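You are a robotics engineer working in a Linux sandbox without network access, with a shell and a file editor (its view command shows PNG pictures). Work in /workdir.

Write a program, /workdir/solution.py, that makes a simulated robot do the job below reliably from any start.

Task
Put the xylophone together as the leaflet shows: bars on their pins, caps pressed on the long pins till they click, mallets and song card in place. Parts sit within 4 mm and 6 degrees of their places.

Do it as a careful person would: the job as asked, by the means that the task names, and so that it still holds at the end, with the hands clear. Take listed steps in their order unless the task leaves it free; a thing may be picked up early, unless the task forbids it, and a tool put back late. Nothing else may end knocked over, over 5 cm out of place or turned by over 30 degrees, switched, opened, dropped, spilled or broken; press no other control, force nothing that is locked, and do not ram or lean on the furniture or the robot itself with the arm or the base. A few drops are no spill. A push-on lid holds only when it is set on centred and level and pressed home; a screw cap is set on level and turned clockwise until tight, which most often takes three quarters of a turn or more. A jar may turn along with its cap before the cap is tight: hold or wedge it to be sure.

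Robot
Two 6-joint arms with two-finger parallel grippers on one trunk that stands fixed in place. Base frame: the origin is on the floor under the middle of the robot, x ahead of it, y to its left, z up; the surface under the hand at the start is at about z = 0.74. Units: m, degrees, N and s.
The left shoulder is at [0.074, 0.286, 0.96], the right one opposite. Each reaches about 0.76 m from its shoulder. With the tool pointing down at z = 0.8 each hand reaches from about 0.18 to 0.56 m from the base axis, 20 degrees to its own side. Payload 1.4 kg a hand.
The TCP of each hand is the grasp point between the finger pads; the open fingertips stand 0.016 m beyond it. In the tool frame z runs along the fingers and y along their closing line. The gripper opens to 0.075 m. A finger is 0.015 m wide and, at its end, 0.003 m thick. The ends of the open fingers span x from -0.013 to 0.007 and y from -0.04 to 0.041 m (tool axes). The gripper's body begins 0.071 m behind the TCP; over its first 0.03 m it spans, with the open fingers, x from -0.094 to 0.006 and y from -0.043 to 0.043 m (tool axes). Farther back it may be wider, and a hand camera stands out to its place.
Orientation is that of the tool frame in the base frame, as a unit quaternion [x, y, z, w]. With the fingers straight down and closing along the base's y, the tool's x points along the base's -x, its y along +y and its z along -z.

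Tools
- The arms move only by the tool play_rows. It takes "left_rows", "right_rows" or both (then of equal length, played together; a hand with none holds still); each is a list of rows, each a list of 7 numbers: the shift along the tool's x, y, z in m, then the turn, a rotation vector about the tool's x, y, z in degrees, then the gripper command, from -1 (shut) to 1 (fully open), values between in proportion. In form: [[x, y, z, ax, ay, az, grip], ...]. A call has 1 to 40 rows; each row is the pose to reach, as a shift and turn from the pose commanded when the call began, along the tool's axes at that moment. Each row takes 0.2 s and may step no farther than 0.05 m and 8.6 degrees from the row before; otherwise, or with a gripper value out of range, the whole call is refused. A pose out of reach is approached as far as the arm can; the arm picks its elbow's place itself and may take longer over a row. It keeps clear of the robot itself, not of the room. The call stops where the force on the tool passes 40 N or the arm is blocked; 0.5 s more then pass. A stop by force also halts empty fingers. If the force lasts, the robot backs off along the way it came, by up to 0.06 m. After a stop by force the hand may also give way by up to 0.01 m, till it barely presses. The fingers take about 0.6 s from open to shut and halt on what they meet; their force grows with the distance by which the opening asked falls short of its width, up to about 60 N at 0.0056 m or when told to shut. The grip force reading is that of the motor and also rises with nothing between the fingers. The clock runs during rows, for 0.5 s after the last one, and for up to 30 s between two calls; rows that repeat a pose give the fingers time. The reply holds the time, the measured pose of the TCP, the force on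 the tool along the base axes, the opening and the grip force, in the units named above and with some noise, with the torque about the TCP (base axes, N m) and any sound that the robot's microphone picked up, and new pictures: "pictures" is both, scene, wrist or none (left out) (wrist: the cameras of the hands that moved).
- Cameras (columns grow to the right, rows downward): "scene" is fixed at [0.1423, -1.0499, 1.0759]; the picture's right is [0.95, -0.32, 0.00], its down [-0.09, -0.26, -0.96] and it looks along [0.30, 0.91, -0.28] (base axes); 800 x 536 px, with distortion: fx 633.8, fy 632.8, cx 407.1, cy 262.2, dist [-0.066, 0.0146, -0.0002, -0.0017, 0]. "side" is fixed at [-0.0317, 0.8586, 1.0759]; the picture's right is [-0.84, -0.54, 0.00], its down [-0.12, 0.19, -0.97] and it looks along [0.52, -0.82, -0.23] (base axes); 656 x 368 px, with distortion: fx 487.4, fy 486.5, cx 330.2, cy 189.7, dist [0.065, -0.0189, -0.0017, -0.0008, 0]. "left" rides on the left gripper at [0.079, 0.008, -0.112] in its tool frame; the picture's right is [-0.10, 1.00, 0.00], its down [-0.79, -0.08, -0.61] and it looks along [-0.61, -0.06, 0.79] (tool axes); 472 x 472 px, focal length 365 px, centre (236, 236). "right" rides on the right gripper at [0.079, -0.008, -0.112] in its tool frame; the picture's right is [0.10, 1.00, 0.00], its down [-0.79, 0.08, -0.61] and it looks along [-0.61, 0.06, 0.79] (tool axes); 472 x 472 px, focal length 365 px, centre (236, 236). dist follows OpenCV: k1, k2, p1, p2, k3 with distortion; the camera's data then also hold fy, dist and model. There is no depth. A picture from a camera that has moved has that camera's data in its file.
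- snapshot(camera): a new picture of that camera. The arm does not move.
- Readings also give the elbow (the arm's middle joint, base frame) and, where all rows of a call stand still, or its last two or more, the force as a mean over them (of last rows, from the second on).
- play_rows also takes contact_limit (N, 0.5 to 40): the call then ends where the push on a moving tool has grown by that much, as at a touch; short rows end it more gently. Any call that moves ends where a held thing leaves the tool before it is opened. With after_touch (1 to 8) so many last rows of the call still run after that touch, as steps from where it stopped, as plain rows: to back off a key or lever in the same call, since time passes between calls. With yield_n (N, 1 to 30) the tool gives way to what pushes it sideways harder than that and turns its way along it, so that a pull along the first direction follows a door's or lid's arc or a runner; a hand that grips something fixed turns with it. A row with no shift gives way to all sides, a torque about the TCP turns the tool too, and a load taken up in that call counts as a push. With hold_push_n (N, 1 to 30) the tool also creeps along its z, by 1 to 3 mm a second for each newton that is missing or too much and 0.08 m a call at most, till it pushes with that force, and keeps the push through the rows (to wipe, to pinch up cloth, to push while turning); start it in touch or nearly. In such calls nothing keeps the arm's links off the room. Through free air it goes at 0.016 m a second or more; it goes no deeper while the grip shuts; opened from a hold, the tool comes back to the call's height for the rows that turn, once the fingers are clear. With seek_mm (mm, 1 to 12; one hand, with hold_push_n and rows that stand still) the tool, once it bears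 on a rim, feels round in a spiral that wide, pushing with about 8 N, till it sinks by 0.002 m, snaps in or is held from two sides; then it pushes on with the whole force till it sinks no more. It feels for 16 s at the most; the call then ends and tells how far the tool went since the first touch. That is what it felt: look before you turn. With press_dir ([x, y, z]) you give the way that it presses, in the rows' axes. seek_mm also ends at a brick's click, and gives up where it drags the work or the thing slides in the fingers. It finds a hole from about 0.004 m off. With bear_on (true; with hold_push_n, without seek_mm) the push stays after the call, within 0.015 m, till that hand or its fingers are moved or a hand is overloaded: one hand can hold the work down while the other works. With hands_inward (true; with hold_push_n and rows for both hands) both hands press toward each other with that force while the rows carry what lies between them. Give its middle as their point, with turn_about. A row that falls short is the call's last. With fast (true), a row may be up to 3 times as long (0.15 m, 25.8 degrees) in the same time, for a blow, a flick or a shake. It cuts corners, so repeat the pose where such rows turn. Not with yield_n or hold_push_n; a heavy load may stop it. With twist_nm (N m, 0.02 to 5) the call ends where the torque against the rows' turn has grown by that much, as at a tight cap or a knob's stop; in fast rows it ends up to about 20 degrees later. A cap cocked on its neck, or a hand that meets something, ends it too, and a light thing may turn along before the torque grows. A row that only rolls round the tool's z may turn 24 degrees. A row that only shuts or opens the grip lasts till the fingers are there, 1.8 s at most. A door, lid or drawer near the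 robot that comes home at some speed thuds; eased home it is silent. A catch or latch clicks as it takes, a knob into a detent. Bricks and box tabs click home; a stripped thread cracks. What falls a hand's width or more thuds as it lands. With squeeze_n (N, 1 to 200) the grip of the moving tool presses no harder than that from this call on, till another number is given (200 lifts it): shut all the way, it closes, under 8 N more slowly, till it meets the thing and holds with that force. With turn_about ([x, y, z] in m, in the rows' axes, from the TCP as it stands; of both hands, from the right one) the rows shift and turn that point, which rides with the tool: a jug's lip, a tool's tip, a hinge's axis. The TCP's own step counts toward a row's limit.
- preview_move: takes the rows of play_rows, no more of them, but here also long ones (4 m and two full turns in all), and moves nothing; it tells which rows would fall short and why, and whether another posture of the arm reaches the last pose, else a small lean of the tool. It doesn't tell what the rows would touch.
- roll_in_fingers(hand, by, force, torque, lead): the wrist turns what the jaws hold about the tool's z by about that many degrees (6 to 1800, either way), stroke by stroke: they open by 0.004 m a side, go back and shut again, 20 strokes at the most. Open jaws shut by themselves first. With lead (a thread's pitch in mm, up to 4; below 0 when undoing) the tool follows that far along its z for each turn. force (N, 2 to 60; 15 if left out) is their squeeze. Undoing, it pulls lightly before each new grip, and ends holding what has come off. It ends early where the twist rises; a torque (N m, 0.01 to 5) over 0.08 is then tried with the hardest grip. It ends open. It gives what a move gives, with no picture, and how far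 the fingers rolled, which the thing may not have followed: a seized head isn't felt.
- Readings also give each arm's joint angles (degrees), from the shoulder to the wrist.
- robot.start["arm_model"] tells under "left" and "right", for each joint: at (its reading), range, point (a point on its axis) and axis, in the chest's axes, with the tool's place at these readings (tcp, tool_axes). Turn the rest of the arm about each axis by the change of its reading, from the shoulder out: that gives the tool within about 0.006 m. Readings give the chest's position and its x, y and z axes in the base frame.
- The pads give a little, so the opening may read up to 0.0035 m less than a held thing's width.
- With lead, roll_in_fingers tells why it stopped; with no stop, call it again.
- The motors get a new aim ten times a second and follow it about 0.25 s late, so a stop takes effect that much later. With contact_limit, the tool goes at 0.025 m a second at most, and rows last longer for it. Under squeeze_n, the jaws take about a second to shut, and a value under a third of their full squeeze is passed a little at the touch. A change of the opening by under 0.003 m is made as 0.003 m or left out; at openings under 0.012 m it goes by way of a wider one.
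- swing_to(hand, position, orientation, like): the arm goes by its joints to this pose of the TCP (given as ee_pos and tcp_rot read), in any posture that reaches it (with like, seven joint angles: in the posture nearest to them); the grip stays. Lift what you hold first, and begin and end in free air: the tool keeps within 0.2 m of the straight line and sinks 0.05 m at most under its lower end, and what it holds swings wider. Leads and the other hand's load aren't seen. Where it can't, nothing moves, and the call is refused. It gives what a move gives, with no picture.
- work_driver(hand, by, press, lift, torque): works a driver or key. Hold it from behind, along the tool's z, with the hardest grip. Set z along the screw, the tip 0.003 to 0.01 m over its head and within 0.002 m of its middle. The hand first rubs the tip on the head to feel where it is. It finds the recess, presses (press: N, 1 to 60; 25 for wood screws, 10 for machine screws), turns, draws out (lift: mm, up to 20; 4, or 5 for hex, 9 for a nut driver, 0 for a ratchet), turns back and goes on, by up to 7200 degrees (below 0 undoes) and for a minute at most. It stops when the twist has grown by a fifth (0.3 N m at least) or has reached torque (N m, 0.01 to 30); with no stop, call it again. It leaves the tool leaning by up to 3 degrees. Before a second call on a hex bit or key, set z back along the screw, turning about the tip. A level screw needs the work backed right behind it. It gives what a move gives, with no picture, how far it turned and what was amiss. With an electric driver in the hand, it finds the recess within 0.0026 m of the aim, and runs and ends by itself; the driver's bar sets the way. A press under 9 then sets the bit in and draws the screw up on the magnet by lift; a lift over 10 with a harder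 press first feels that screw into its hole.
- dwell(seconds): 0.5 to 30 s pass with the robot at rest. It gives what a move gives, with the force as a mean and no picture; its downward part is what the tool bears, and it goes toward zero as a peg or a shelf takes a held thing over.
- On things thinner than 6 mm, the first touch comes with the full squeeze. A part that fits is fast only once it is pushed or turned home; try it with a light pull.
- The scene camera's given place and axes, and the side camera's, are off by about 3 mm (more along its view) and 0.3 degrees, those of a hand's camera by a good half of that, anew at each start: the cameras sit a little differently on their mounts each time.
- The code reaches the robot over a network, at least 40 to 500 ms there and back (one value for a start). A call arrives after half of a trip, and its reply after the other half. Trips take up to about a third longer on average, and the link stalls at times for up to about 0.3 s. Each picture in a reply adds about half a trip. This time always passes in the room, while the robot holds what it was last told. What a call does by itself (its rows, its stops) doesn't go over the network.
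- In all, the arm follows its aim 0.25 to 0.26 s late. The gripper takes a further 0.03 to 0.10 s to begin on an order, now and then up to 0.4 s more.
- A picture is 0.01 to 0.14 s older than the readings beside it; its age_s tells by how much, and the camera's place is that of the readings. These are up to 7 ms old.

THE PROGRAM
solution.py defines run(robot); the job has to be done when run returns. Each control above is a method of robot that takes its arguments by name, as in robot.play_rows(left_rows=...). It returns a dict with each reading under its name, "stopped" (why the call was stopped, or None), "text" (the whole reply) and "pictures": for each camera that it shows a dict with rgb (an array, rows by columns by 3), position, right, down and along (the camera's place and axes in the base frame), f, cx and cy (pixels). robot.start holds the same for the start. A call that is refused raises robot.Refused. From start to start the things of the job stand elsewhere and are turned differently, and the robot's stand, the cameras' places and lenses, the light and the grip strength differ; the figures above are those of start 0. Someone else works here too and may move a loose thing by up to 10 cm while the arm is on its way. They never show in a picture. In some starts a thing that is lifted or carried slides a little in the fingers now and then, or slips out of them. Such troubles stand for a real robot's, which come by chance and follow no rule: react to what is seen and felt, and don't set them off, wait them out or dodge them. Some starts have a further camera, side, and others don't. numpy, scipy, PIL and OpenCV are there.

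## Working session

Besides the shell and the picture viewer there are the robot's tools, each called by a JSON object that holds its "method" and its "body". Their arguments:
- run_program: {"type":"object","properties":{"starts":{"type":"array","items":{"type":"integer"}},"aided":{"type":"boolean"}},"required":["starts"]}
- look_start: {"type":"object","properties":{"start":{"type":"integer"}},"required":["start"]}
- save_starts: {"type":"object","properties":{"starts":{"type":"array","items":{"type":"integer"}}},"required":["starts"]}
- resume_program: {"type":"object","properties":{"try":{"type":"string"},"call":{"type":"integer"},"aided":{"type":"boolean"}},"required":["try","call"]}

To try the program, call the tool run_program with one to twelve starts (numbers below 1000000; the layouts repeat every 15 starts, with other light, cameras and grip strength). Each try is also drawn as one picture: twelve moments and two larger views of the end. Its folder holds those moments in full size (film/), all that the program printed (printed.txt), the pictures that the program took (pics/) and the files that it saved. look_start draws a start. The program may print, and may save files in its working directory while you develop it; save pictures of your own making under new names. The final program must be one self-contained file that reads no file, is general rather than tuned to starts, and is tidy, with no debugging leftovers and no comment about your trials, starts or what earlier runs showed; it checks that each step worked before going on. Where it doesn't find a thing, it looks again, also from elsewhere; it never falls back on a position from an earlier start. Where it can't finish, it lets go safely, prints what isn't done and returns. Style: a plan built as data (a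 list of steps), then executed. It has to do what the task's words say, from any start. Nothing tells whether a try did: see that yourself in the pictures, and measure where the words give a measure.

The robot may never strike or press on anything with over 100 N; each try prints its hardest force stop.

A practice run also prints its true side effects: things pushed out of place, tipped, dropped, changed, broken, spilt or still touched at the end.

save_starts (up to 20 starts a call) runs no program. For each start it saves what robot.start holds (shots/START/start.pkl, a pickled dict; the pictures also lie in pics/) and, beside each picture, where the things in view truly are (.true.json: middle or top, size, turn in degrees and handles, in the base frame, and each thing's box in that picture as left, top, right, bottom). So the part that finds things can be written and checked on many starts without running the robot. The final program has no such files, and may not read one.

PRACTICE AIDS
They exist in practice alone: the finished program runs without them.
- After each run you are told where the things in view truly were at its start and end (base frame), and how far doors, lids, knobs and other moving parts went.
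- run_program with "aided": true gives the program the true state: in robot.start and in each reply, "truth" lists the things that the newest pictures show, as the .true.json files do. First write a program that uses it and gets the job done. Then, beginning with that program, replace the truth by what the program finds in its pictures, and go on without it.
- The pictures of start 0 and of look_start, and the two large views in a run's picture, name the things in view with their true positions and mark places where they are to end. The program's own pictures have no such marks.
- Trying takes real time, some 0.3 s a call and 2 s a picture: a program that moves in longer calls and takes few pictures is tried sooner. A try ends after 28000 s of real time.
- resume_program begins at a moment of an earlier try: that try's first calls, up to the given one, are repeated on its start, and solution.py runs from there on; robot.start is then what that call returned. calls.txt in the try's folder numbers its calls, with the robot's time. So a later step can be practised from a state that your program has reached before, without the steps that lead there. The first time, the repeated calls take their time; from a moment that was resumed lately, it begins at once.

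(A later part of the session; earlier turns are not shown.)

```bash
cd /workdir/dev; cat d_scene.py e_arm.py
```

```text
# ----------------------------------------------------------------------------- finding the things

ON_TABLE = np.array([0.01, 0.01, 0.0003, 0.002, 0.002, 0.1])
RESTING = {"mallet": np.array([0.01, 0.01, 0.008, 0.001, 0.12, 0.1]),
           "cap": np.array([0.005, 0.005, 0.0005, 0.002, 0.002, 0.001]),
           "card": np.array([0.002, 0.0006, 0.0005, 0.035, 0.002, 0.01])}


def refine(thing, T, spread, looks, others):
    """The pose near T that suits all pictures best, and the fits that agree with it."""
    start, fits = T, []
    looks = [look for look in looks if norm(look.camera[:3, 3] - T[:3, 3]) < 0.58]
    loose = np.hypot(spread, [0.001] * 3 + [0.003] * 3)
    for reaches in ((12, 6, 3), (6, 3)):
        fits = [fit_thing(look, thing, T, loose, reaches, others) for look in looks]
        fits = [fit for fit in fits if fit and fit.share > 0.4 and fit.seen >= 10]
        for scale in (1000.0, 100.0, 20.0):
            H = np.diag(spread ** -2)
            gradient = H @ vector6(inv(start) @ T)
            for fit in fits:
                miss, weight = vector6(inv(fit.T) @ T), fit_weight(fit)
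                fit.miss = miss @ weight @ miss
                weight = weight / (1 + fit.miss / scale)
                H, gradient = H + weight, gradient + weight @ miss
            T = T @ step6(-np.linalg.solve(H, gradient))
    return T, [fit for fit in fits if fit.miss < 60]


class Scene:
    """All that stands on the table."""

    def __init__(self):
        self.frame, self.card = make_frame(), make_card()
        self.stand, self.rack, self.leaflet = make_stand(), make_rack(), make_leaflet()
        self.bars = [make_bar(i) for i in range(8)]
        self.caps = [make_cap(i) for i in range(8)]
        self.mallets = [make_mallet(i) for i in range(2)]
        self.parts = [*self.bars, *self.caps, *self.mallets, self.card]
        self.things = [self.frame, *self.bars, *self.mallets, self.stand, self.card, self.rack, self.leaflet, *self.caps]

    def known(self, *left_out):
        return [thing for thing in self.things if thing.T is not None and thing not in left_out]

    def place(self, thing, T):
        """Notes where a thing is. What sits on the frame goes with it."""
        thing.T = T
        for part in self.parts:
            if part.seat is not None:
                part.T = self.frame.T @ part.seat

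    def taken(self, things, grow=0.0):
        return np.any([np.zeros(GRID_SHAPE, bool)] + [footprint(t, grow) for t in things if not t.lost], 0)

    def in_front(self, thing):
        """The things that may hide this one."""
        kinds = {"frame": ("bar", "cap", "mallet", "card"), "bar": ("mallet", "card")}.get(thing.kind, ("card",))
        return [t for t in self.known(thing) if t.kind in kinds and not t.lost
                and (t.kind == "mallet" or thing.kind != "frame" or t.seat is not None)]

    def rested(self, mallet, T):
        """A mallet's pose T, let down onto the table and the bars that lie under it."""
        level, along = levelled(T), np.linspace(0, HANDLE_END, 50)
        under, points = np.zeros(len(along), bool), apply(level, np.outer(along, (1, 0, 0)) + 0.005 * UP)
        for bar in self.bars:
            if bar.T is not None:
                under |= bar.boxes[0].distance(apply(inv(bar.T), points)) < 0
        slopes = np.linspace(-0.2, 0.2, 201)
        balls = (BAR_HEIGHT * under + np.where(along < 0, HANDLE_RADIUS, BALL_RADIUS) - np.outer(slopes, along)).max(1)
        k = np.argmin(balls + slopes * MALLET_BALANCE + 0.02 * np.abs(slopes - T[2, 0]))
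        return level @ pose(ry(-np.degrees(slopes[k])), balls[k] * UP)

    def guesses(self, thing, looks, tops):
        """Likely poses of a thing with their scores, from its pattern as seen from above. tops caches the views."""
        def seen(height, *materials):
            if height not in tops:
                tops[height] = TopView(looks, height)
            return tops[height].of(*materials)

        solid = [t for t in self.known(thing) if t.kind in ("frame", "fixture")]
        allowed = ~self.taken(solid)
        if thing is self.frame:
            rails = [(seen(FELT_TOP, "felt"), box, 0.02, 0.25) for box in thing.boxes[1:3]]
            return search_shape([(seen(0.011, "warm", "felt"), thing.boxes[0], 0.015, 0.5)] + rails, range(0, 360, 4))
        if thing.kind == "bar":
            layer = seen(0.008, COLOURS[thing.index])
            layer[~allowed | self.taken(self.mallets)] = 0
            return search_shape([(layer, thing.boxes[0], 0.012, 1.0)], range(0, 180, 6), allowed, 2)
        if thing.kind == "mallet":
            ball, handle = seen(0.014, "red"), seen(0.014, "wood")
            others = self.taken([m for m in self.mallets if m is not thing], 0.003)
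            handle[~allowed | others], ball[~allowed | others] = -0.5, -1
            found = search_shape([(ball, Box((0, 0, 0), [0.008] * 3), 0.014, 0.5), (handle, thing.boxes[1], 0.012, 0.5)],
                                 range(0, 360, 4), allowed, 2)
            return [(score, shifted(T, UP * 0.013)) for score, T in found]
        if thing.kind == "cap":
            if "caps" not in tops:
                tops["caps"] = cv2.GaussianBlur(cap_evidence(looks), (0, 0), 0.8)
            layer = tops["caps"] * ~self.taken(solid + [c for c in self.caps if c is not thing], 0.005)
            layer *= (norm(CELLS - (0.1, 0.1)) < 0.85) & (CELLS[..., 0] > 0.19)
            cell = np.unravel_index(layer.argmax(), GRID_SHAPE)
            return [(3 * layer[cell], flat(*CELLS[cell]))]
        if thing is self.card:
            return [(1.0, shifted(self.stand.T, UP * 0.006))] if self.stand.T is not None else []
        if thing is self.leaflet:
            layer = seen(0.0, "white")
            foot = [(layer, Box((0.01, 0, 0), (0.01, 0.21, 1)), 0, 1.0), (layer, Box((-0.012, 0, 0), (0.01, 0.21, 1)), 0, -0.7)]
            ends = [(layer, Box((0.006, y, 0), (0.006, 0.012, 1)), 0, -0.15) for y in (-0.23, 0.23)]
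            return search_shape(foot + ends, range(-12, 13, 2), (CELLS[..., 0] > 0.55) & (CELLS[..., 0] < 0.84))
        layer = seen(0.008, "warm")
        layer[self.taken(self.known(thing), 0.004)] = -0.5
        allowed &= norm(CELLS - (0.3, 0.1)) < 0.7
        return search_shape([(layer, thing.boxes[0], 0.015, 1.0)], range(0, 180, 4), allowed, 2)

    def locate(self, thing, looks, tops=None):
        """Looks for a thing anywhere in these pictures. Sets its pose and tells whether it was found."""
        found, before = [], thing.T
        for score, T in self.guesses(thing, looks, {} if tops is None else tops):
            if score > 0.25 and not thing.outlines:
                found.append((score, T))
            elif score > 0.25:
                self.place(thing, T)
                T, fits = refine(thing, T, RESTING.get(thing.kind, ON_TABLE), looks, self.in_front(thing))
                if fits and thing.kind == "mallet":
                    T, fits = refine(thing, self.rested(thing, T), ON_TABLE, looks, self.in_front(thing))
                found += [(score * sum(fit.seen * fit.share for fit in fits), T)] * bool(fits)
        thing.score = [round(s) for s, _ in found]  # dev
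        self.place(thing, max(found, key=lambda pair: pair[0])[1] if found else before)
        thing.lost = not found
        return bool(found)

    def calibrate_roughly(self, arms, looks):
        """A first calibration, on the bars that single pictures show whole."""
        fits = []
        for bar in self.bars[1:]:
            own = [fit for look in looks for fit in first_bar_fits(look, [bar])]
            if own:
                places = np.array([fit.T[:2, 3] for fit in own])
                middle = own[np.argmin(norm(places[:, None] - places).sum(1))].T
                bar.T = flat(*middle[:2, 3], yaw_of(middle))
                for fit in own:
                    if abs(wrap(yaw_of(fit.T) - yaw_of(middle))) > 90:
                        half_turn = pose(rz(180))
                        fit.in_camera = fit.in_camera @ half_turn
                        fit.information = adjoint(half_turn) @ fit.information @ adjoint(half_turn)
                fits += [fit for fit in own if norm(fit.T[:2, 3] - middle[:2, 3]) < 0.1]
        self.adjust(arms, looks, fits)

    def calibrate_finely(self, arms, looks):
        """Calibrates on all that the pictures show of the frame and the bars."""
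        for reaches, size in (((14, 7, 4), 0.01), ((5, 3), 0.004)):
            fits = [fit_thing(look, thing, thing.T, [size] * 3 + [3 * size] * 3, reaches, self.in_front(thing))
                    for look in looks for thing in [self.frame] + self.bars
                    if thing.T is not None and norm(thing.T[:3, 3] - look.camera[:3, 3]) < 0.55]
            self.adjust(arms, looks, [fit for fit in fits if fit and fit.share > 0.5 and fit.seen > 20])

    def adjust(self, arms, looks, fits):
        self.fits = fits  # dev
        calibrate(arms, fits)
        for look in looks:
            look.camera = look.arm.camera(look.q, look.slack)

    def sketch(self, arms, looks):
        """Calibrates the arms roughly and finds about where the frame and the bars are."""
        for arm in arms:
            balance_colours(arm, looks)
        self.calibrate_roughly(arms, looks)
        tops = {}
        for thing in [self.frame] + self.bars:
            score, T = self.guesses(thing, looks, tops)[0]
            thing.T, thing.lost = (T, False) if score > 0.25 else (None, True)

    def complete(self, arms, looks):
        """Calibrates the arms finely and finds all things."""
        self.calibrate_finely(arms, looks)
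        tops = {}
        for thing in [self.leaflet, *self.mallets, *self.bars, self.rack, self.stand, self.card, *self.caps]:
            self.locate(thing, looks, tops)

# ----------------------------------------------------------------------------- moving an arm

FRICTION = np.array([0.38, 0.34, 0.7, 0.8, 0.7, 0.7])
DROOP = np.array([0.0, 0.15, 0.15, 0.0, 0.0, 0.0])
RUN_UP = np.array([0.7, 0.8, 1.0, 1.3, 1.0, 1.0])
SHOULDER = np.eye(6)[1]
FINE_JOINTS = [0, 1, 3, 5]


class Setback(Exception):
    """A step did not go as planned."""


class Arm(ArmModel):
    """One arm. q is what its joints read, aim is what they were last told; it has the thing held at the pose hold."""

    def __init__(self, robot, hand):
        super().__init__(hand)
        self.robot, self.grip, self.held, self.hold = robot, 1.0, None, None
        self.q = self.aim = np.delete(robot.start[hand + "_joint angles"], 2)
        self.in_step = False
        self.read(robot.start)

    def read(self, reply):
        q = np.delete(reply[self.hand + "_joint angles"], 2)
        J = np.radians(jacobian(self.hand, q)[:3])
        q = q + J.T @ np.linalg.solve(J @ J.T + 6e-6 * np.eye(3), reply[self.hand + "_ee_pos"] - forward(self.hand, q)[:3, 3])
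        self.slack, self.q = np.clip(self.slack + (q - self.q) / 0.5, -1, 1), q
        self.reply, self.opening = reply, reply[self.hand + "_opening"]

    @property
    def T(self):
        return self.tool(self.q, self.slack)

    def look(self):
        return Look(self, self.robot.snapshot(camera=self.hand)["pictures"][self.hand], self.opening)

    def swing(self, q):
        """Goes to these joint angles whatever the aim was, which also makes the aim known."""
        T = forward(self.hand, q)
        self.read(self.robot.swing_to(hand=self.hand, position=T[:3, 3].tolist(), like=np.insert(q, 2, 0).tolist(),
                                      orientation=Rot.from_matrix(T[:3, :3]).as_quat().tolist()))
        self.aim, self.in_step = q, not self.reply["stopped"]

    def rows_between(self, a, b):
        move = jacobian(self.hand, (a + b) / 2) @ np.radians(b - a)
        return max(norm(move[:3]) / 0.036, np.degrees(norm(move[3:])) / 7, np.abs(b - a).max() / 7)

    def play(self, path, **options):
        """Takes the aim through these joint angles, in a row each or more. Gives what was heard meanwhile."""
        aims, heard = [self.aim], ""
        for q in path:
            aims += list(np.linspace(aims[-1], q, int(self.rows_between(aims[-1], q)) + 2)[1:])
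        for first in range(1, len(aims), 22):
            origin, part = inv(forward(self.hand, self.aim)), aims[first:first + 22]
            moves = [vector6(origin @ forward(self.hand, q)) for q in part]
            rows = [[*move[:3].tolist(), *np.degrees(move[3:]).tolist(), self.grip] for move in moves]
            self.read(self.robot.play_rows(**{self.hand + "_rows": rows}, **options))
            self.aim, heard = part[-1], heard + str(self.reply.get("heard") or "")
            if self.reply["stopped"]:
                self.aim, self.in_step = self.q, False
                raise Setback(f"the {self.hand} arm was stopped: {self.reply['stopped']}")
        return heard

    def aim_for(self, q, way=0.0, force=(0, 0, 0), torque=(0, 0, 0)):
        """The aim at which the joints, coming this way, rest at q while the tool pushes with this force."""
        friction = FRICTION + 0.1 * SHOULDER * np.abs(gravity_torque(self.hand, q))
        load = jacobian(self.hand, q).T @ np.r_[force, torque]
        return q + friction * np.clip(way, -1, 1) - DROOP + np.degrees(load / STIFFNESS)

    def follow(self, corners):
        """Goes through these joint angles at an even pace, easing in and out."""
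        corners = np.array([self.q, *corners])
        marks = np.r_[0, np.cumsum([self.rows_between(a, b) + 1e-6 for a, b in zip(corners, corners[1:])])]
        pace = np.r_[0.5, np.ones(int(marks[-1] / 0.85)), 0.5, 0.2]
        points = np.array([np.interp(np.r_[0, np.cumsum(pace)] / pace.sum() * marks[-1], marks, c) for c in corners.T]).T
        ways = np.diff(points, axis=0) / pace[:, None] / 0.3
        self.play([self.aim_for(q, way) for q, way in zip(points[1:], ways)])

    def glide(self, T, force=(0, 0, 0), torque=(0, 0, 0), step=0.008, rest=1):
        """Moves the tool straight to the pose T."""
        start, goal = self.T, self.angles(T, self.slack)
        if not margin(goal) > 0:
            raise Setback(f"the {self.hand} arm cannot reach there")
        move = vector6(inv(start) @ T)
        shares = np.linspace(0, 1, int(max(norm(move[:3]) / step, norm(move[3:]) / 0.05)) + 2)
        points = [self.angles(start @ step6(move * s), self.slack) for s in shares]
        aims = [self.aim_for(q, (goal - self.q) / 0.4, force, torque) for q in points if margin(q) > 0]
        return self.play(aims + aims[-1:] * rest)

    def grips(self, thing):
        return 0.5 * WIDTH[thing.kind] - 0.0005 < self.opening < WIDTH[thing.kind] + 0.004

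    def rise(self, height):
        self.glide(self.raised(self.T, height), step=0.012, rest=0)

    def raised(self, T, height, pull=0.0):
        """The pose T lifted, and drawn toward the shoulder as far as it takes to be in reach."""
        inward = unit((PAN_AXIS[self.hand] - T[:3, 3]) * (1, 1, 0))
        for extra in np.arange(0, 0.2, 0.005):
            lifted = shifted(T, UP * height + inward * (pull + extra))
            if self.angles(lifted)[2] > min(40, self.angles(T)[2]):
                break
        return lifted

    def set_grip(self, opening, **options):
        """Opens or shuts the fingers while the joints stay at ease."""
        self.grip = float(np.clip(opening / 0.0375 - 1, -1, 1))
        self.play([self.aim_for(self.q)] * 4, **options)

    def landing(self, T, point):
        """What the fine joints lack for the tool to head as in T, with this point of it where T has it.

        Also gives by how much the point would miss, sideways, and the heading, if only the shoulder went on.
        """
        now = self.T
        J = np.radians(jacobian(self.hand, self.q + self.bend(self.q, self.slack)))
        J = np.r_[J[:3] + np.cross(J[3:].T, now[:3, :3] @ point).T, J[5:]][:, FINE_JOINTS]
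        miss = np.r_[apply(T, point) - apply(now, point), rotvec(T[:3, :3] @ now[:3, :3].T)[2]]
        lack = np.zeros(6)
        lack[FINE_JOINTS] = np.linalg.solve(J, miss)
        miss = miss - J[:, 1] * miss[2] / J[2, 1]
        return lack, norm(miss[:2]), abs(np.degrees(miss[3])), np.abs(lack[FINE_JOINTS]) * norm(J[:2].T)

    def poise(self, T, point, tolerance, turn_tolerance=2.0, gap=0.7):
        """Trims the joints till lowering the shoulder, by about gap degrees, will land the tool's point as in T.

        The joints stick and slip, so each trim takes a run-up, and is tried till it comes out close enough.
        """
        bias = np.zeros(6)
        for attempt in range(14):
            lack, miss, turn, shares = self.landing(T, point)
            if miss < tolerance * (1 + 0.05 * attempt) and turn < turn_tolerance and lack[1] > 0.25:
                break
            lack[1] -= gap
            moving = np.zeros(6, bool)
            moving[FINE_JOINTS] = (shares[0] > 0.6 * tolerance, abs(lack[1]) > gap - 0.25,
                                   shares[2] > 0.6 * tolerance, turn > 0.7 * turn_tolerance)
            moving[3] |= not moving.any()
            goal = self.q + lack * moving
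            back = np.minimum(goal - RUN_UP * moving, self.q)
            end = self.aim_for(goal + bias * moving, 1.0 * moving)
            self.play([self.aim_for(back, -1.0 * (back < self.q))] * 2 + [self.aim_for(back, 1.0 * moving), end, end])
            bias += 0.4 * np.clip(goal - self.q, -0.6, 0.6) * moving
        if attempt > 3: note('poise', attempt, round(miss * 1e3, 2), round(turn, 2), lack.round(2))
        return self.landing(T, point)[1] < 2 * tolerance

    def lower(self, degrees, force=0.0):
        """Turns the shoulder alone, which takes the tool down; what it meets there gets about this force."""
        load = np.degrees(-force * jacobian(self.hand, self.q)[2, 1] / STIFFNESS[1])
        first, last = (self.aim_for(self.q + SHOULDER * d, SHOULDER) for d in (0, degrees + load))
        self.play([*np.linspace(first, last, int((degrees + load) / 0.4) + 2), last])
```

```bash
cd /workdir/dev; cat f_plan.py
```

```text
# ----------------------------------------------------------------------------- planning grasps and paths

WIDTH = {"bar": BAR_WIDTH, "cap": 2 * CAP_RADIUS, "mallet": 2 * HANDLE_RADIUS, "card": 2 * CARD_HALF[1], "frame": 0.014}
TURNS = {kind: np.array([pose(rz(a)) for a in range(0, 360, step)])
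         for kind, step in (("bar", 180), ("cap", 15), ("mallet", 360), ("card", 180), ("frame", 360))}
SIDE_GAPS = (0.012, 0.008, 0.0045)
PARK = {hand: pose(tool_rot(30 * s, 0), (0.27, 0.45 * s, 0.98)) for hand, s in SIDE.items()}
TRUNK = Thing("trunk", "fixture", [Box((0, 0, 0.826), (0.166, 0.434, 0.031)), Box((0, 0, 1.2), (0.07, 0.07, 0.4))]
              + [Box(p - 0.03 * UP, (0.06, 0.06, 0.09)) for p in PAN_AXIS.values()])
TRUNK.T = np.eye(4)


def hand_spheres(opening):
    """Spheres, as centre and radius in the tool frame, that stand for the fingers, the gripper and the wrist."""
    rows = [(0.088, 0, -0.122, 0.021), (0.055, 0, -0.115, 0.018), (0.025, 0, -0.11, 0.018)]
    rows += [(-0.044, 0, z, 0.045) for z in (-0.12, -0.16, -0.2, -0.24)]
    rows += [(x, y, -0.08, 0.018) for x in np.linspace(-0.078, -0.01, 4) for y in (-0.03, 0, 0.03)]
    for z in (0.016, 0.011, 0.005, -0.002, -0.01, -0.02, -0.03, -0.041, -0.052):
        back = np.interp(z, (-0.052, -0.03, 0.016), (-0.094, -0.05, -0.006))
        thick = np.interp(z, (-0.06, -0.008, 0.016), (0.029, 0.008, 0.003))
        rows += [(x, s * (opening / 2 + y), z, 0) for x in np.linspace(back, 0.006, 3 + (z < 0) + (z < -0.025))
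                 for y in (0, thick) for s in (-1, 1)]
    return np.array(rows, float)


def thing_spheres(thing, T=np.eye(4)):
    """Points all over a thing, as spheres without radius; of the frame, over its board."""
    points = [apply(box.T, np.stack(np.meshgrid(*[np.linspace(-h, h, int(h / 0.005) + 2) for h in box.half]), -1).reshape(-1, 3))
              for box in thing.boxes[:1 if thing.kind == "frame" else None]]
    return np.pad(apply(T, np.concatenate(points)), ((0, 0), (0, 1)))


def gaps(spheres, poses, things, limit=0.025):
    """The distance, up to the limit, from the spheres in each pose to each thing and, last, to the table."""
    P = np.einsum("nij,mj->nmi", poses[:, :3, :3], spheres[:, :3]) + poses[:, None, :3, 3]
    result = np.full((len(poses), len(things) + 1), limit)
    result[:, -1] = np.minimum((P[..., 2] - spheres[:, 3]).min(1) - TABLE, limit)
    low, high = (P - spheres[:, 3:]).min(1), (P + spheres[:, 3:]).max(1)
    for k, thing in enumerate(things):
        corners = apply(thing.T, np.concatenate([box.corners for box in thing.boxes]))
        least, most = corners.min(0) - limit, corners.max(0) + limit
        rows = np.flatnonzero(((high > least) & (low < most)).all(1))
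        n, m = np.nonzero(((P[rows] + spheres[:, 3:] > least) & (P[rows] - spheres[:, 3:] < most)).all(-1))
        if len(n):
            local = apply(inv(thing.T), P[rows[n], m])
            np.minimum.at(result[:, k], rows[n], np.min([box.distance(local) for box in thing.boxes], 0) - spheres[m, 3])
    return result


def lifted(poses, heights):
    """The poses at each of these heights above themselves."""
    return np.concatenate([poses + np.outer((0, 0, h, 0), (0, 0, 0, 1)) for h in heights])


def fingertip_pose(point, heading, tilt):
    """The tool pose whose lowest fingertip edge is as high as the point, with the middle of the pads over it."""
    R = tool_rot(heading, tilt)
    middle = R @ (0.006 * tilt / 45, 0, 0.016)
    lowest = min((R @ (x, 0, 0.016))[2] for x in (-0.006, 0.006))
    return pose(R, np.array(point) - (middle[0], middle[1], lowest))


def lowest_tip(R):
    """The lowest point of the shut fingertips, in the tool frame."""
    corners = np.array([(x, y, 0.016) for x in (-0.006, 0.006) for y in (-0.003, 0.003)])
    return corners[corners @ R[2] < (corners @ R[2]).min() + 0.0005].mean(0)


class Grasps:
    """The ways to hold a thing: tool poses in its axes, how awkward each is, and which suit fine work."""

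    def __init__(self, thing):
        if thing.kind == "bar":
            spots = [((x * thing.boxes[0].half[0], 0, 0.0015), 0, 2 * x * x) for x in (0, -0.3, 0.3, -0.6, 0.6, -0.88, 0.88)]
        elif thing.kind == "cap":
            spots = [((0, 0, 0.0025), 0, 0)]
        elif thing.kind == "mallet":
            spots = [((x, 0, -0.004), heading, 200 * (x + 0.065) ** 2) for heading in (0, 180)
                     for x in (-0.033, -0.05, -0.065, -0.08, -0.1, -0.13)]
        elif thing.kind == "card":
            spots = [((x, 0, 0.048), 0, 400 * x * x) for x in (0, -0.02, 0.02, -0.038, 0.038)]
        else:
            spots = [(apply(rail.T, (u, 0, -0.003)), yaw_of(rail.T) + heading, 0) for rail in thing.boxes[1:3]
                     for u in np.linspace(-0.12, 0.12, 7) for heading in (0, 180)]
            spots += [((u, CRADLES_V, 0.017), heading, 0) for u in CRADLES_U for heading in (-90, 90)]
        rows = [(fingertip_pose(point, heading, tilt), cost + ((tilt - 8) / 25) ** 2, tilt)
                for point, heading, cost in spots for tilt in (-20, -10, 0, 10, 20, 30, 38, 45, 51)]
        self.poses, self.cost, tilt = map(np.array, zip(*rows))
        self.fine_cost = np.where((tilt <= 30) & (self.cost < 2) | (thing.kind == "card"), self.cost, np.inf)


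class Move:
    """One carry: the arm takes the thing, turned by turn, with the tool at grasp, and brings it to the goal."""

    def __init__(self, arm, thing, grasp, turn, goal, openings, cost):
        self.arm, self.thing, self.grasp, self.turn, self.goal = arm, thing, grasp, turn, goal
        self.openings, self.cost = openings, cost
        self.poses, self.path = np.array([thing.T @ turn, goal]) @ grasp, goal[None]


class Stroke:
    """The shut fingertips draw a thing over the table: the tool goes through poses, and the thing along its path."""

    def __init__(self, arm, thing, poses, path, hooked):
        self.arm, self.thing, self.poses, self.path, self.hooked = arm, thing, poses, path, hooked
        self.openings = (0.0, 0.0)


def ways_to_draw(thing, inward):
    """Paths on which a thing can be drawn inward, each with the places for the fingertip, and whether it hooks.

    Hooked from behind one end, a long thing swings about the other. Pressed on from above, a thing slides along.
    """
    T, along, ways = thing.T, unit(thing.T[:3, 0] * (1, 1, 0)), []
    box = thing.boxes[-1]
    ends = [apply(T @ box.T, (s * (box.half[0] - 0.015), 0, 0)) for s in (-1, 1)]
    for end, pivot in (ends, ends[::-1]) if thing.kind != "cap" else ():
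        across = unit(np.cross(UP, end - pivot))
        sense = np.sign(across @ inward)
        tips = [(end - sense * across * (box.half[1] + d)) * (1, 1, 0) + TABLE * UP for d in (0.012, 0.018, 0.026)]
        ways += [([pose(rz(sense * a), pivot) @ pose(p=-pivot) @ T for a in range(0, last + 1, 10)], tips, True)
                 for last in (30, 40, 50, 60, 70)]
    top = UP * box.half[2]
    tips = ([apply(T, (0, 0, CAP_HEIGHT)) - 0.009 * inward] if thing.kind == "cap"
            else [p + top + 0.4 * box.half[1] * np.cross(UP, along) * (np.cross(UP, along) @ inward)
                  for p in (np.mean(ends, 0), *ends)])
    for way in [rz(a) @ inward for a in range(-60, 61, 15)]:
        if thing.kind != "mallet" or abs(way @ along) > 0.95:
            ways += [([shifted(T, way * d) for d in np.arange(0, last, 0.01)], tips, False) for last in (0.035, 0.055, 0.085)]
    return [(np.array(path), tips, hooked) for path, tips, hooked in ways]


class Planner:
    """reserved marks table cells to keep free; home is where the frame is to go, if it has yet to."""

    def __init__(self, scene, arms):
        self.scene, self.arms, self.home = scene, arms, None
        self.grasps = {thing: Grasps(thing) for thing in scene.things if thing.kind in WIDTH}
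        self.reserved = np.zeros(GRID_SHAPE, bool)

    def obstacles(self, *left_out):
        return self.scene.known(*left_out) + [TRUNK]

    def goal_of(self, thing, place=None):
        return (self.scene.frame.T if self.home is None else self.home) @ seat_of(thing, place)

    def strain(self, arm, poses):
        """How awkward these tool poses are for an arm; infinite where it cannot take them."""
        q = inverse(arm.hand, inv(arm.foot()) @ poses) - arm.bend(np.array([0, 50, 65, 45, 90, 0.0]), 0.0)
        room, elbow = margin(q), np.nan_to_num(q[..., 2])
        cost = ramp(room, 20, 5) + 3 * ramp(elbow, 65, 30) ** 2 + ((np.nan_to_num(q[..., 4]) - 90) / 60) ** 2
        return np.where((room > 5) & (elbow > 30) & (poses[..., 1, 3] * SIDE[arm.hand] > -0.25), cost, np.inf)

    def reach(self, arm, thing, T):
        """The strain of each grasp on a thing at T, or at a stack of poses, for each of its like turns."""
        return self.strain(arm, (T[..., None, :, :] @ TURNS[thing.kind])[..., None, :, :] @ self.grasps[thing].poses)

    def room(self, thing, poses, others):
        """For tool poses at a thing: the best opening, and the gaps that it leaves to each obstacle."""
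        found = []
        for side in SIDE_GAPS:
            near = gaps(hand_spheres(WIDTH[thing.kind] + 2 * side), lifted(poses, (0, 0.012, 0.03)), others, side)
            near = near.reshape(3, len(poses), -1).min(0)
            near[:, -1] = np.where(near[:, -1] > -0.001, side, near[:, -1])
            found.append(near)
        best = np.argmax(np.min(found, -1) - 1e-6 * np.arange(3)[:, None], 0)
        return WIDTH[thing.kind] + 2 * np.array(SIDE_GAPS)[best], np.array(found)[best, np.arange(len(poses))]

    def options(self, arm, thing, T, others):
        """For each grasp on a thing at T: its cost with the best turn, that turn, and the opening."""
        cost = self.reach(arm, thing, T)
        openings, ok = np.zeros(cost.shape), np.isfinite(cost)
        if ok.any():
            poses = (T @ TURNS[thing.kind])[:, None] @ self.grasps[thing].poses
            openings[ok], near = self.room(thing, poses[ok], others)
            camera = poses[ok][:, 2] @ (0.088, 0, -0.122, 1) - TABLE
            cost[ok] += np.where((near.min(1) > 0.002) & (camera > 0.027), 3 * ramp(near.min(1), 0.009, 0.002) ** 2, np.inf)
        best = cost.argmin(0)
        return cost.min(0), TURNS[thing.kind][best], openings[best, np.arange(len(best))]

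    def lying_on(self, thing):
        loose = [t for t in self.scene.known(thing) if t.loose]
        near = gaps(thing_spheres(thing), lifted(thing.T[None], np.arange(0.006, 0.03, 0.003)), loose, 0.001).min(0)
        return [t for t, gap in zip(loose, near) if gap < -0.0025]

    def carry(self, thing, goal, costs=None, others=None, start=None):
        """The best single carry to the goal, or None. Without other costs for the grasps, it is one for fine work."""
        costs, start = self.grasps[thing].fine_cost if costs is None else costs, thing.T if start is None else start
        others, moves = others or self.obstacles(thing), []
        for arm in self.arms:
            if np.isfinite(self.reach(arm, thing, start).min(0) + self.reach(arm, thing, goal).min(0) + costs).any():
                (take, turn, opening), (put, end, release) = (self.options(arm, thing, T, others) for T in (start, goal))
                k = np.argmin(take + put + costs)
                moves.append(Move(arm, thing, self.grasps[thing].poses[k], turn[k], goal @ end[k],
                                  (opening[k], release[k]), take[k] + put[k] + costs[k]))
        return min((move for move in moves if np.isfinite(move.cost)), key=lambda move: move.cost, default=None)

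    def free_spots(self, thing, others):
        """Poses in which the thing could lie on the table, and what the lack of room costs at each."""
        room = cv2.distanceTransform(np.uint8(~(self.scene.taken(others) | self.reserved)), cv2.DIST_L2, 5) * CELL
        lying = pose(ry(-2), (0.066, 0, BALL_RADIUS)) if thing.kind == "mallet" else np.eye(4)
        yaws = {"bar": range(0, 180, 30), "mallet": range(0, 360, 30)}.get(thing.kind, (0,))
        spots = np.array([flat(x, y, yaw) @ lying for x in np.arange(0.24, 0.6, 0.025)
                          for y in np.arange(-0.4, 0.63, 0.025) for yaw in yaws])
        points = np.einsum("nij,mj->nmi", spots[:, :2, :3], thing_spheres(thing)[:, :3]) + spots[:, None, :2, 3]
        cells = np.clip(np.round((points - GRID_ORIGIN) / CELL).astype(int), 0, np.array(GRID_SHAPE[::-1]) - 1)
        room = room[cells[..., 1], cells[..., 0]].min(1)
        ok = (room > 0.012) & (points[..., 1].min(1) > -0.43) & (points[..., 0].min(1) > 0.19)
        return spots[ok], 3 * ramp(room[ok], 0.045, 0.012) ** 2

    def relay(self, thing, goal, others):
        """A carry to a free spot from which one more carry takes the thing to its goal, or None.

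        For a thing that must leave its place, or is hard to take there, any spot that is easy to reach will do.
        """
        grasps, (spots, cramp) = self.grasps[thing], self.free_spots(thing, others)
        here, first, second, ease = [], [], [], []
        for arm in self.arms:
            there = self.reach(arm, thing, spots).min(1)
            here.append(grasps.cost + self.options(arm, thing, thing.T, others)[0])
            first.append((there + here[-1]).min(1))
            second.append((there + grasps.fine_cost + self.options(arm, thing, goal, others)[0]).min(1))
            ease.append((there + grasps.cost).min(1))
        cost = np.min(first, 0) + cramp + 2 * norm(spots[:, :2, 3] - thing.T[:2, 3])
        must = (footprint(thing) & self.reserved).any() or np.min(here) > 2
        for onward, costs in ((True, cost + np.min(second, 0)), (False, cost + np.min(ease, 0)))[:1 + must]:
            for k in np.argsort(costs)[:min(np.isfinite(costs).sum(), 60)]:
                if not onward or self.carry(thing, goal, None, others, spots[k]):
                    move = self.carry(thing, spots[k], grasps.cost, others)
                    if move:
                        return move
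        return None

    def set_down(self, arm):
        """A free spot for the thing in the hand, however it is held, and the opening to let go with."""
        thing, others = arm.held, self.obstacles(arm.held)
        spots, cramp = self.free_spots(thing, others)
        spots, cramp = (spots[:, None] @ TURNS[thing.kind]).reshape(-1, 4, 4), np.repeat(cramp, len(TURNS[thing.kind]))
        poses = spots @ inv(arm.hold)
        cost = self.strain(arm, poses) + cramp + 5 * norm((poses - arm.T)[:, :2, 3])
        best = np.argsort(cost)[:100]
        openings, near = self.room(thing, poses[best], others)
        k = np.argmin(cost[best] + 10 * (near[:, :-1].min(1) < 0.004))
        return spots[best[k]], openings[k]

    def hardness(self, thing, T, others):
        """How hard it is to take a thing at T; where that cannot be done, it grows with the distance."""
        cost = min((self.options(arm, thing, T, others)[0] + self.grasps[thing].cost).min() for arm in self.arms)
        nearest = min(norm((apply(T, thing.boxes[-1].corners) - foot)[:, :2]).min() for foot in PAN_AXIS.values())
        return min(cost, 100 * nearest)

    def rake(self, thing, others):
        """A stroke that makes a thing easier to take and keeps clear of the others, or None."""
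        arm = min(self.arms, key=lambda arm: norm(PAN_AXIS[arm.hand] - thing.T[:3, 3]))
        inward = unit((PAN_AXIS[arm.hand] - thing.T[:3, 3]) * (1, 1, 0))
        fixed, body, hand = [t for t in others if not t.loose], thing_spheres(thing), hand_spheres(0)
        now, ways = self.hardness(thing, thing.T, fixed), []
        for path, tips, hooked in ways_to_draw(thing, inward) if now > 20 else ():
            near = gaps(body, path, others, 0.015)[:, :-1]
            if (near >= np.minimum(near[0] - 0.001, 0.008)).all():
                then = self.hardness(thing, path[-1], fixed)
                ways += [(then + 0.15 * len(path) + 100 * (0.015 - near[-1].min()), path, tips, hooked)] * int(then < now - 2)
        bearing = np.degrees(np.arctan2(-inward[1], -inward[0]))
        shapes = [(tool_rot(bearing + turn, tilt) @ rz(roll), abs(turn) / 50 + tilt / 30 + abs(roll) / 60)
                  for turn in (0, -25, 25) for tilt in (20, 32, 43, 50, 58, 65) for roll in (0, -40, 40, -70, 70)]
        for _, path, tips, hooked in sorted(ways, key=lambda way: way[0]):
            poses = np.array([[pose(R, apply(T @ inv(path[0]), tip) - R @ lowest_tip(R)) for T in path]
                              for tip in tips for R, _ in shapes])
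            cost = self.strain(arm, poses).max(1) + np.tile([cost for _, cost in shapes], len(tips))
            for k in np.argsort(cost)[:np.isfinite(cost).sum()]:
                if (gaps(hand, poses[k], others)[:, :-1].min() > 0.006 and gaps(hand[hand[:, 2] < -0.04], poses[k], []).min() > 0.007
                        and (not hooked or gaps(hand, poses[k, :1], [thing])[0, 0] > 0.003)):
                    return Stroke(arm, thing, poses[k], path, hooked)
        return None

    def advance(self, thing, goal, waiting=()):
        """The next move toward having a thing where one carry takes it to its goal. What is in the way goes first."""
        others = self.obstacles(thing)
        loose = [t for t in others if t.loose and t not in waiting]
        fixed = [t for t in others if t not in loose]
        needed, in_the_way = footprint(thing, 0.04), self.lying_on(thing)
        if not in_the_way:
            move = thing.loose and (self.relay(thing, goal, others) or self.rake(thing, others))
            if move:
                return move
            move = self.carry(thing, goal, None, fixed) or thing.loose and (self.relay(thing, goal, fixed) or self.rake(thing, fixed))
            if not move:
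                return None
            near = np.r_[gaps(hand_spheres(move.openings[0]), move.poses, loose), gaps(thing_spheres(thing), move.path, loose)]
            in_the_way = [loose[k] for k in np.argsort(near.min(0)[:-1]) if near[:, k].min() < 0.015]
            needed |= np.any([footprint(thing, 0.02, T) for T in move.path]
                             + [norm(CELLS - apply(T, (0.04, 0, -0.06))[:2]) < 0.08 for T in move.poses], 0)
        before, self.reserved = self.reserved, self.reserved | needed
        moves = (self.advance(t, self.goal_of(t), (*waiting, thing)) for t in in_the_way if t not in waiting)
        move = next(filter(None, moves), None)
        self.reserved = before
        return move

    def tow(self, goal):
        """A carry that slides the frame to the goal by a rail or a cradle, pulling as nearly in line as can be."""
        frame = self.scene.frame
        way, places = unit(goal[:3, 3] - frame.T[:3, 3]) @ frame.T[:3, :3], self.grasps[frame].poses[:, :3, 3]
        return self.carry(frame, goal, self.grasps[frame].fine_cost + 30 * np.abs(np.cross(places, way)[:, 2]) - 5 * places @ way)

    def best_home(self):
        """Where the frame should stand for the arms to work on all of it, and the path there."""
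        frame, card, others = self.scene.frame, self.scene.card, self.obstacles(self.scene.frame)
        poses = np.array([frame.T] + [pose(frame.T[:3, :3], (x, y, TABLE))
                                      for x in np.arange(0.31, 0.56, 0.02) for y in np.arange(-0.16, 0.3, 0.02)])
        distance = norm(poses[:, :2, 3] - frame.T[:2, 3])
        cost = 25 * distance + 3 * (distance > 0)
        for thing in self.scene.parts:
            if thing.seat is None and thing.T is not None:
                there = np.array([self.reach(arm, thing, poses @ seat_of(thing)).min(1) + self.grasps[thing].fine_cost
                                  for arm in self.arms])
                if thing.kind == "card":
                    here = np.array([self.options(arm, thing, thing.T, self.obstacles(thing))[0] for arm in self.arms])
                    cost += 2 * np.minimum((there + here[:, None]).min((0, 2)), 30)
                else:
                    own = np.argmin([norm(PAN_AXIS[arm.hand] - thing.T[:3, 3]) for arm in self.arms])
                    cost += np.minimum(np.minimum(there[own], there[1 - own] + 2 * (thing.kind == "bar")).min(1), 25)
        others = [t for t in others if t.seat is None]
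        loose, board = np.array([t.loose for t in others]), thing_spheres(frame)[::3]

        def hitch(T):
            fixed = [t for t in others if not t.loose and t is not card]
            return 20 * (card in others and not self.carry(card, T @ seat_of(card), None, fixed))

        best = (cost[0] + hitch(poses[0]), poses[:1])
        for k in np.argsort(cost):
            if cost[k] < best[0]:
                path = np.linspace(frame.T, poses[k], int(distance[k] / 0.025) + 2)
                near = gaps(board, path, others)[:, :-1]
                touched = (near < np.minimum(near[0] - 0.002, 0.02)).any(0)
                total = cost[k] + 2 * touched.sum() + hitch(poses[k])
                if not touched[~loose].any() and total < best[0] and self.tow(poses[k]):
                    best = (total, path)
        return best[1]

    def route(self, arm, goal):
        """The corners, in joint angles, of the lowest path to the goal that keeps well clear of all things."""
        spheres = hand_spheres(max(arm.opening, 0.0375 * (arm.grip + 1)))
        if arm.held:
            spheres = np.r_[spheres, thing_spheres(arm.held, arm.hold)]
        ends, others, routes = (arm.T, arm.tool(goal)), self.obstacles(arm.held), []
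        for level, pull in ((0, 0), (0.82, 0), (0.84, 0), (0.86, 0), (0.89, 0), (0.86, 0.07), (0.89, 0.07), (0.93, 0),
                            (0.93, 0.07), (0.93, 0.15), (0.98, 0.15), (0.95, -0.07)):
            tops = [arm.raised(T, max(level - T[2, 3], 0), 0.0) for T in ends]
            corners = [arm.q] + [arm.angles(T) for T in (tops[0], *(arm.raised(T, 0, pull) for T in tops), tops[1])] + [goal]
            if not margin(np.array(corners[1:-1])).min() > 0:
                continue
            poses = np.array([arm.tool(q) for a, b in zip(corners, corners[1:])
                              for q in np.linspace(a, b, int(2.5 * arm.rows_between(a, b)) + 2)[1:]])
            from_ends = np.min([norm((poses - T)[:, :2, 3]) + 0.1 * norm((poses - T)[:, :3, 0]) for T in ends], 0)
            spare = (gaps(spheres, poses, others).min(1) - np.minimum(0.016, from_ends)).min()
            routes.append((min(spare, 0), -len(routes), corners[1:]))
            if spare >= 0:
                break
        if not routes or max(routes)[0] < -0.012:
            raise Setback(f"the {arm.hand} arm finds no free path")
        return max(routes)[2]
```

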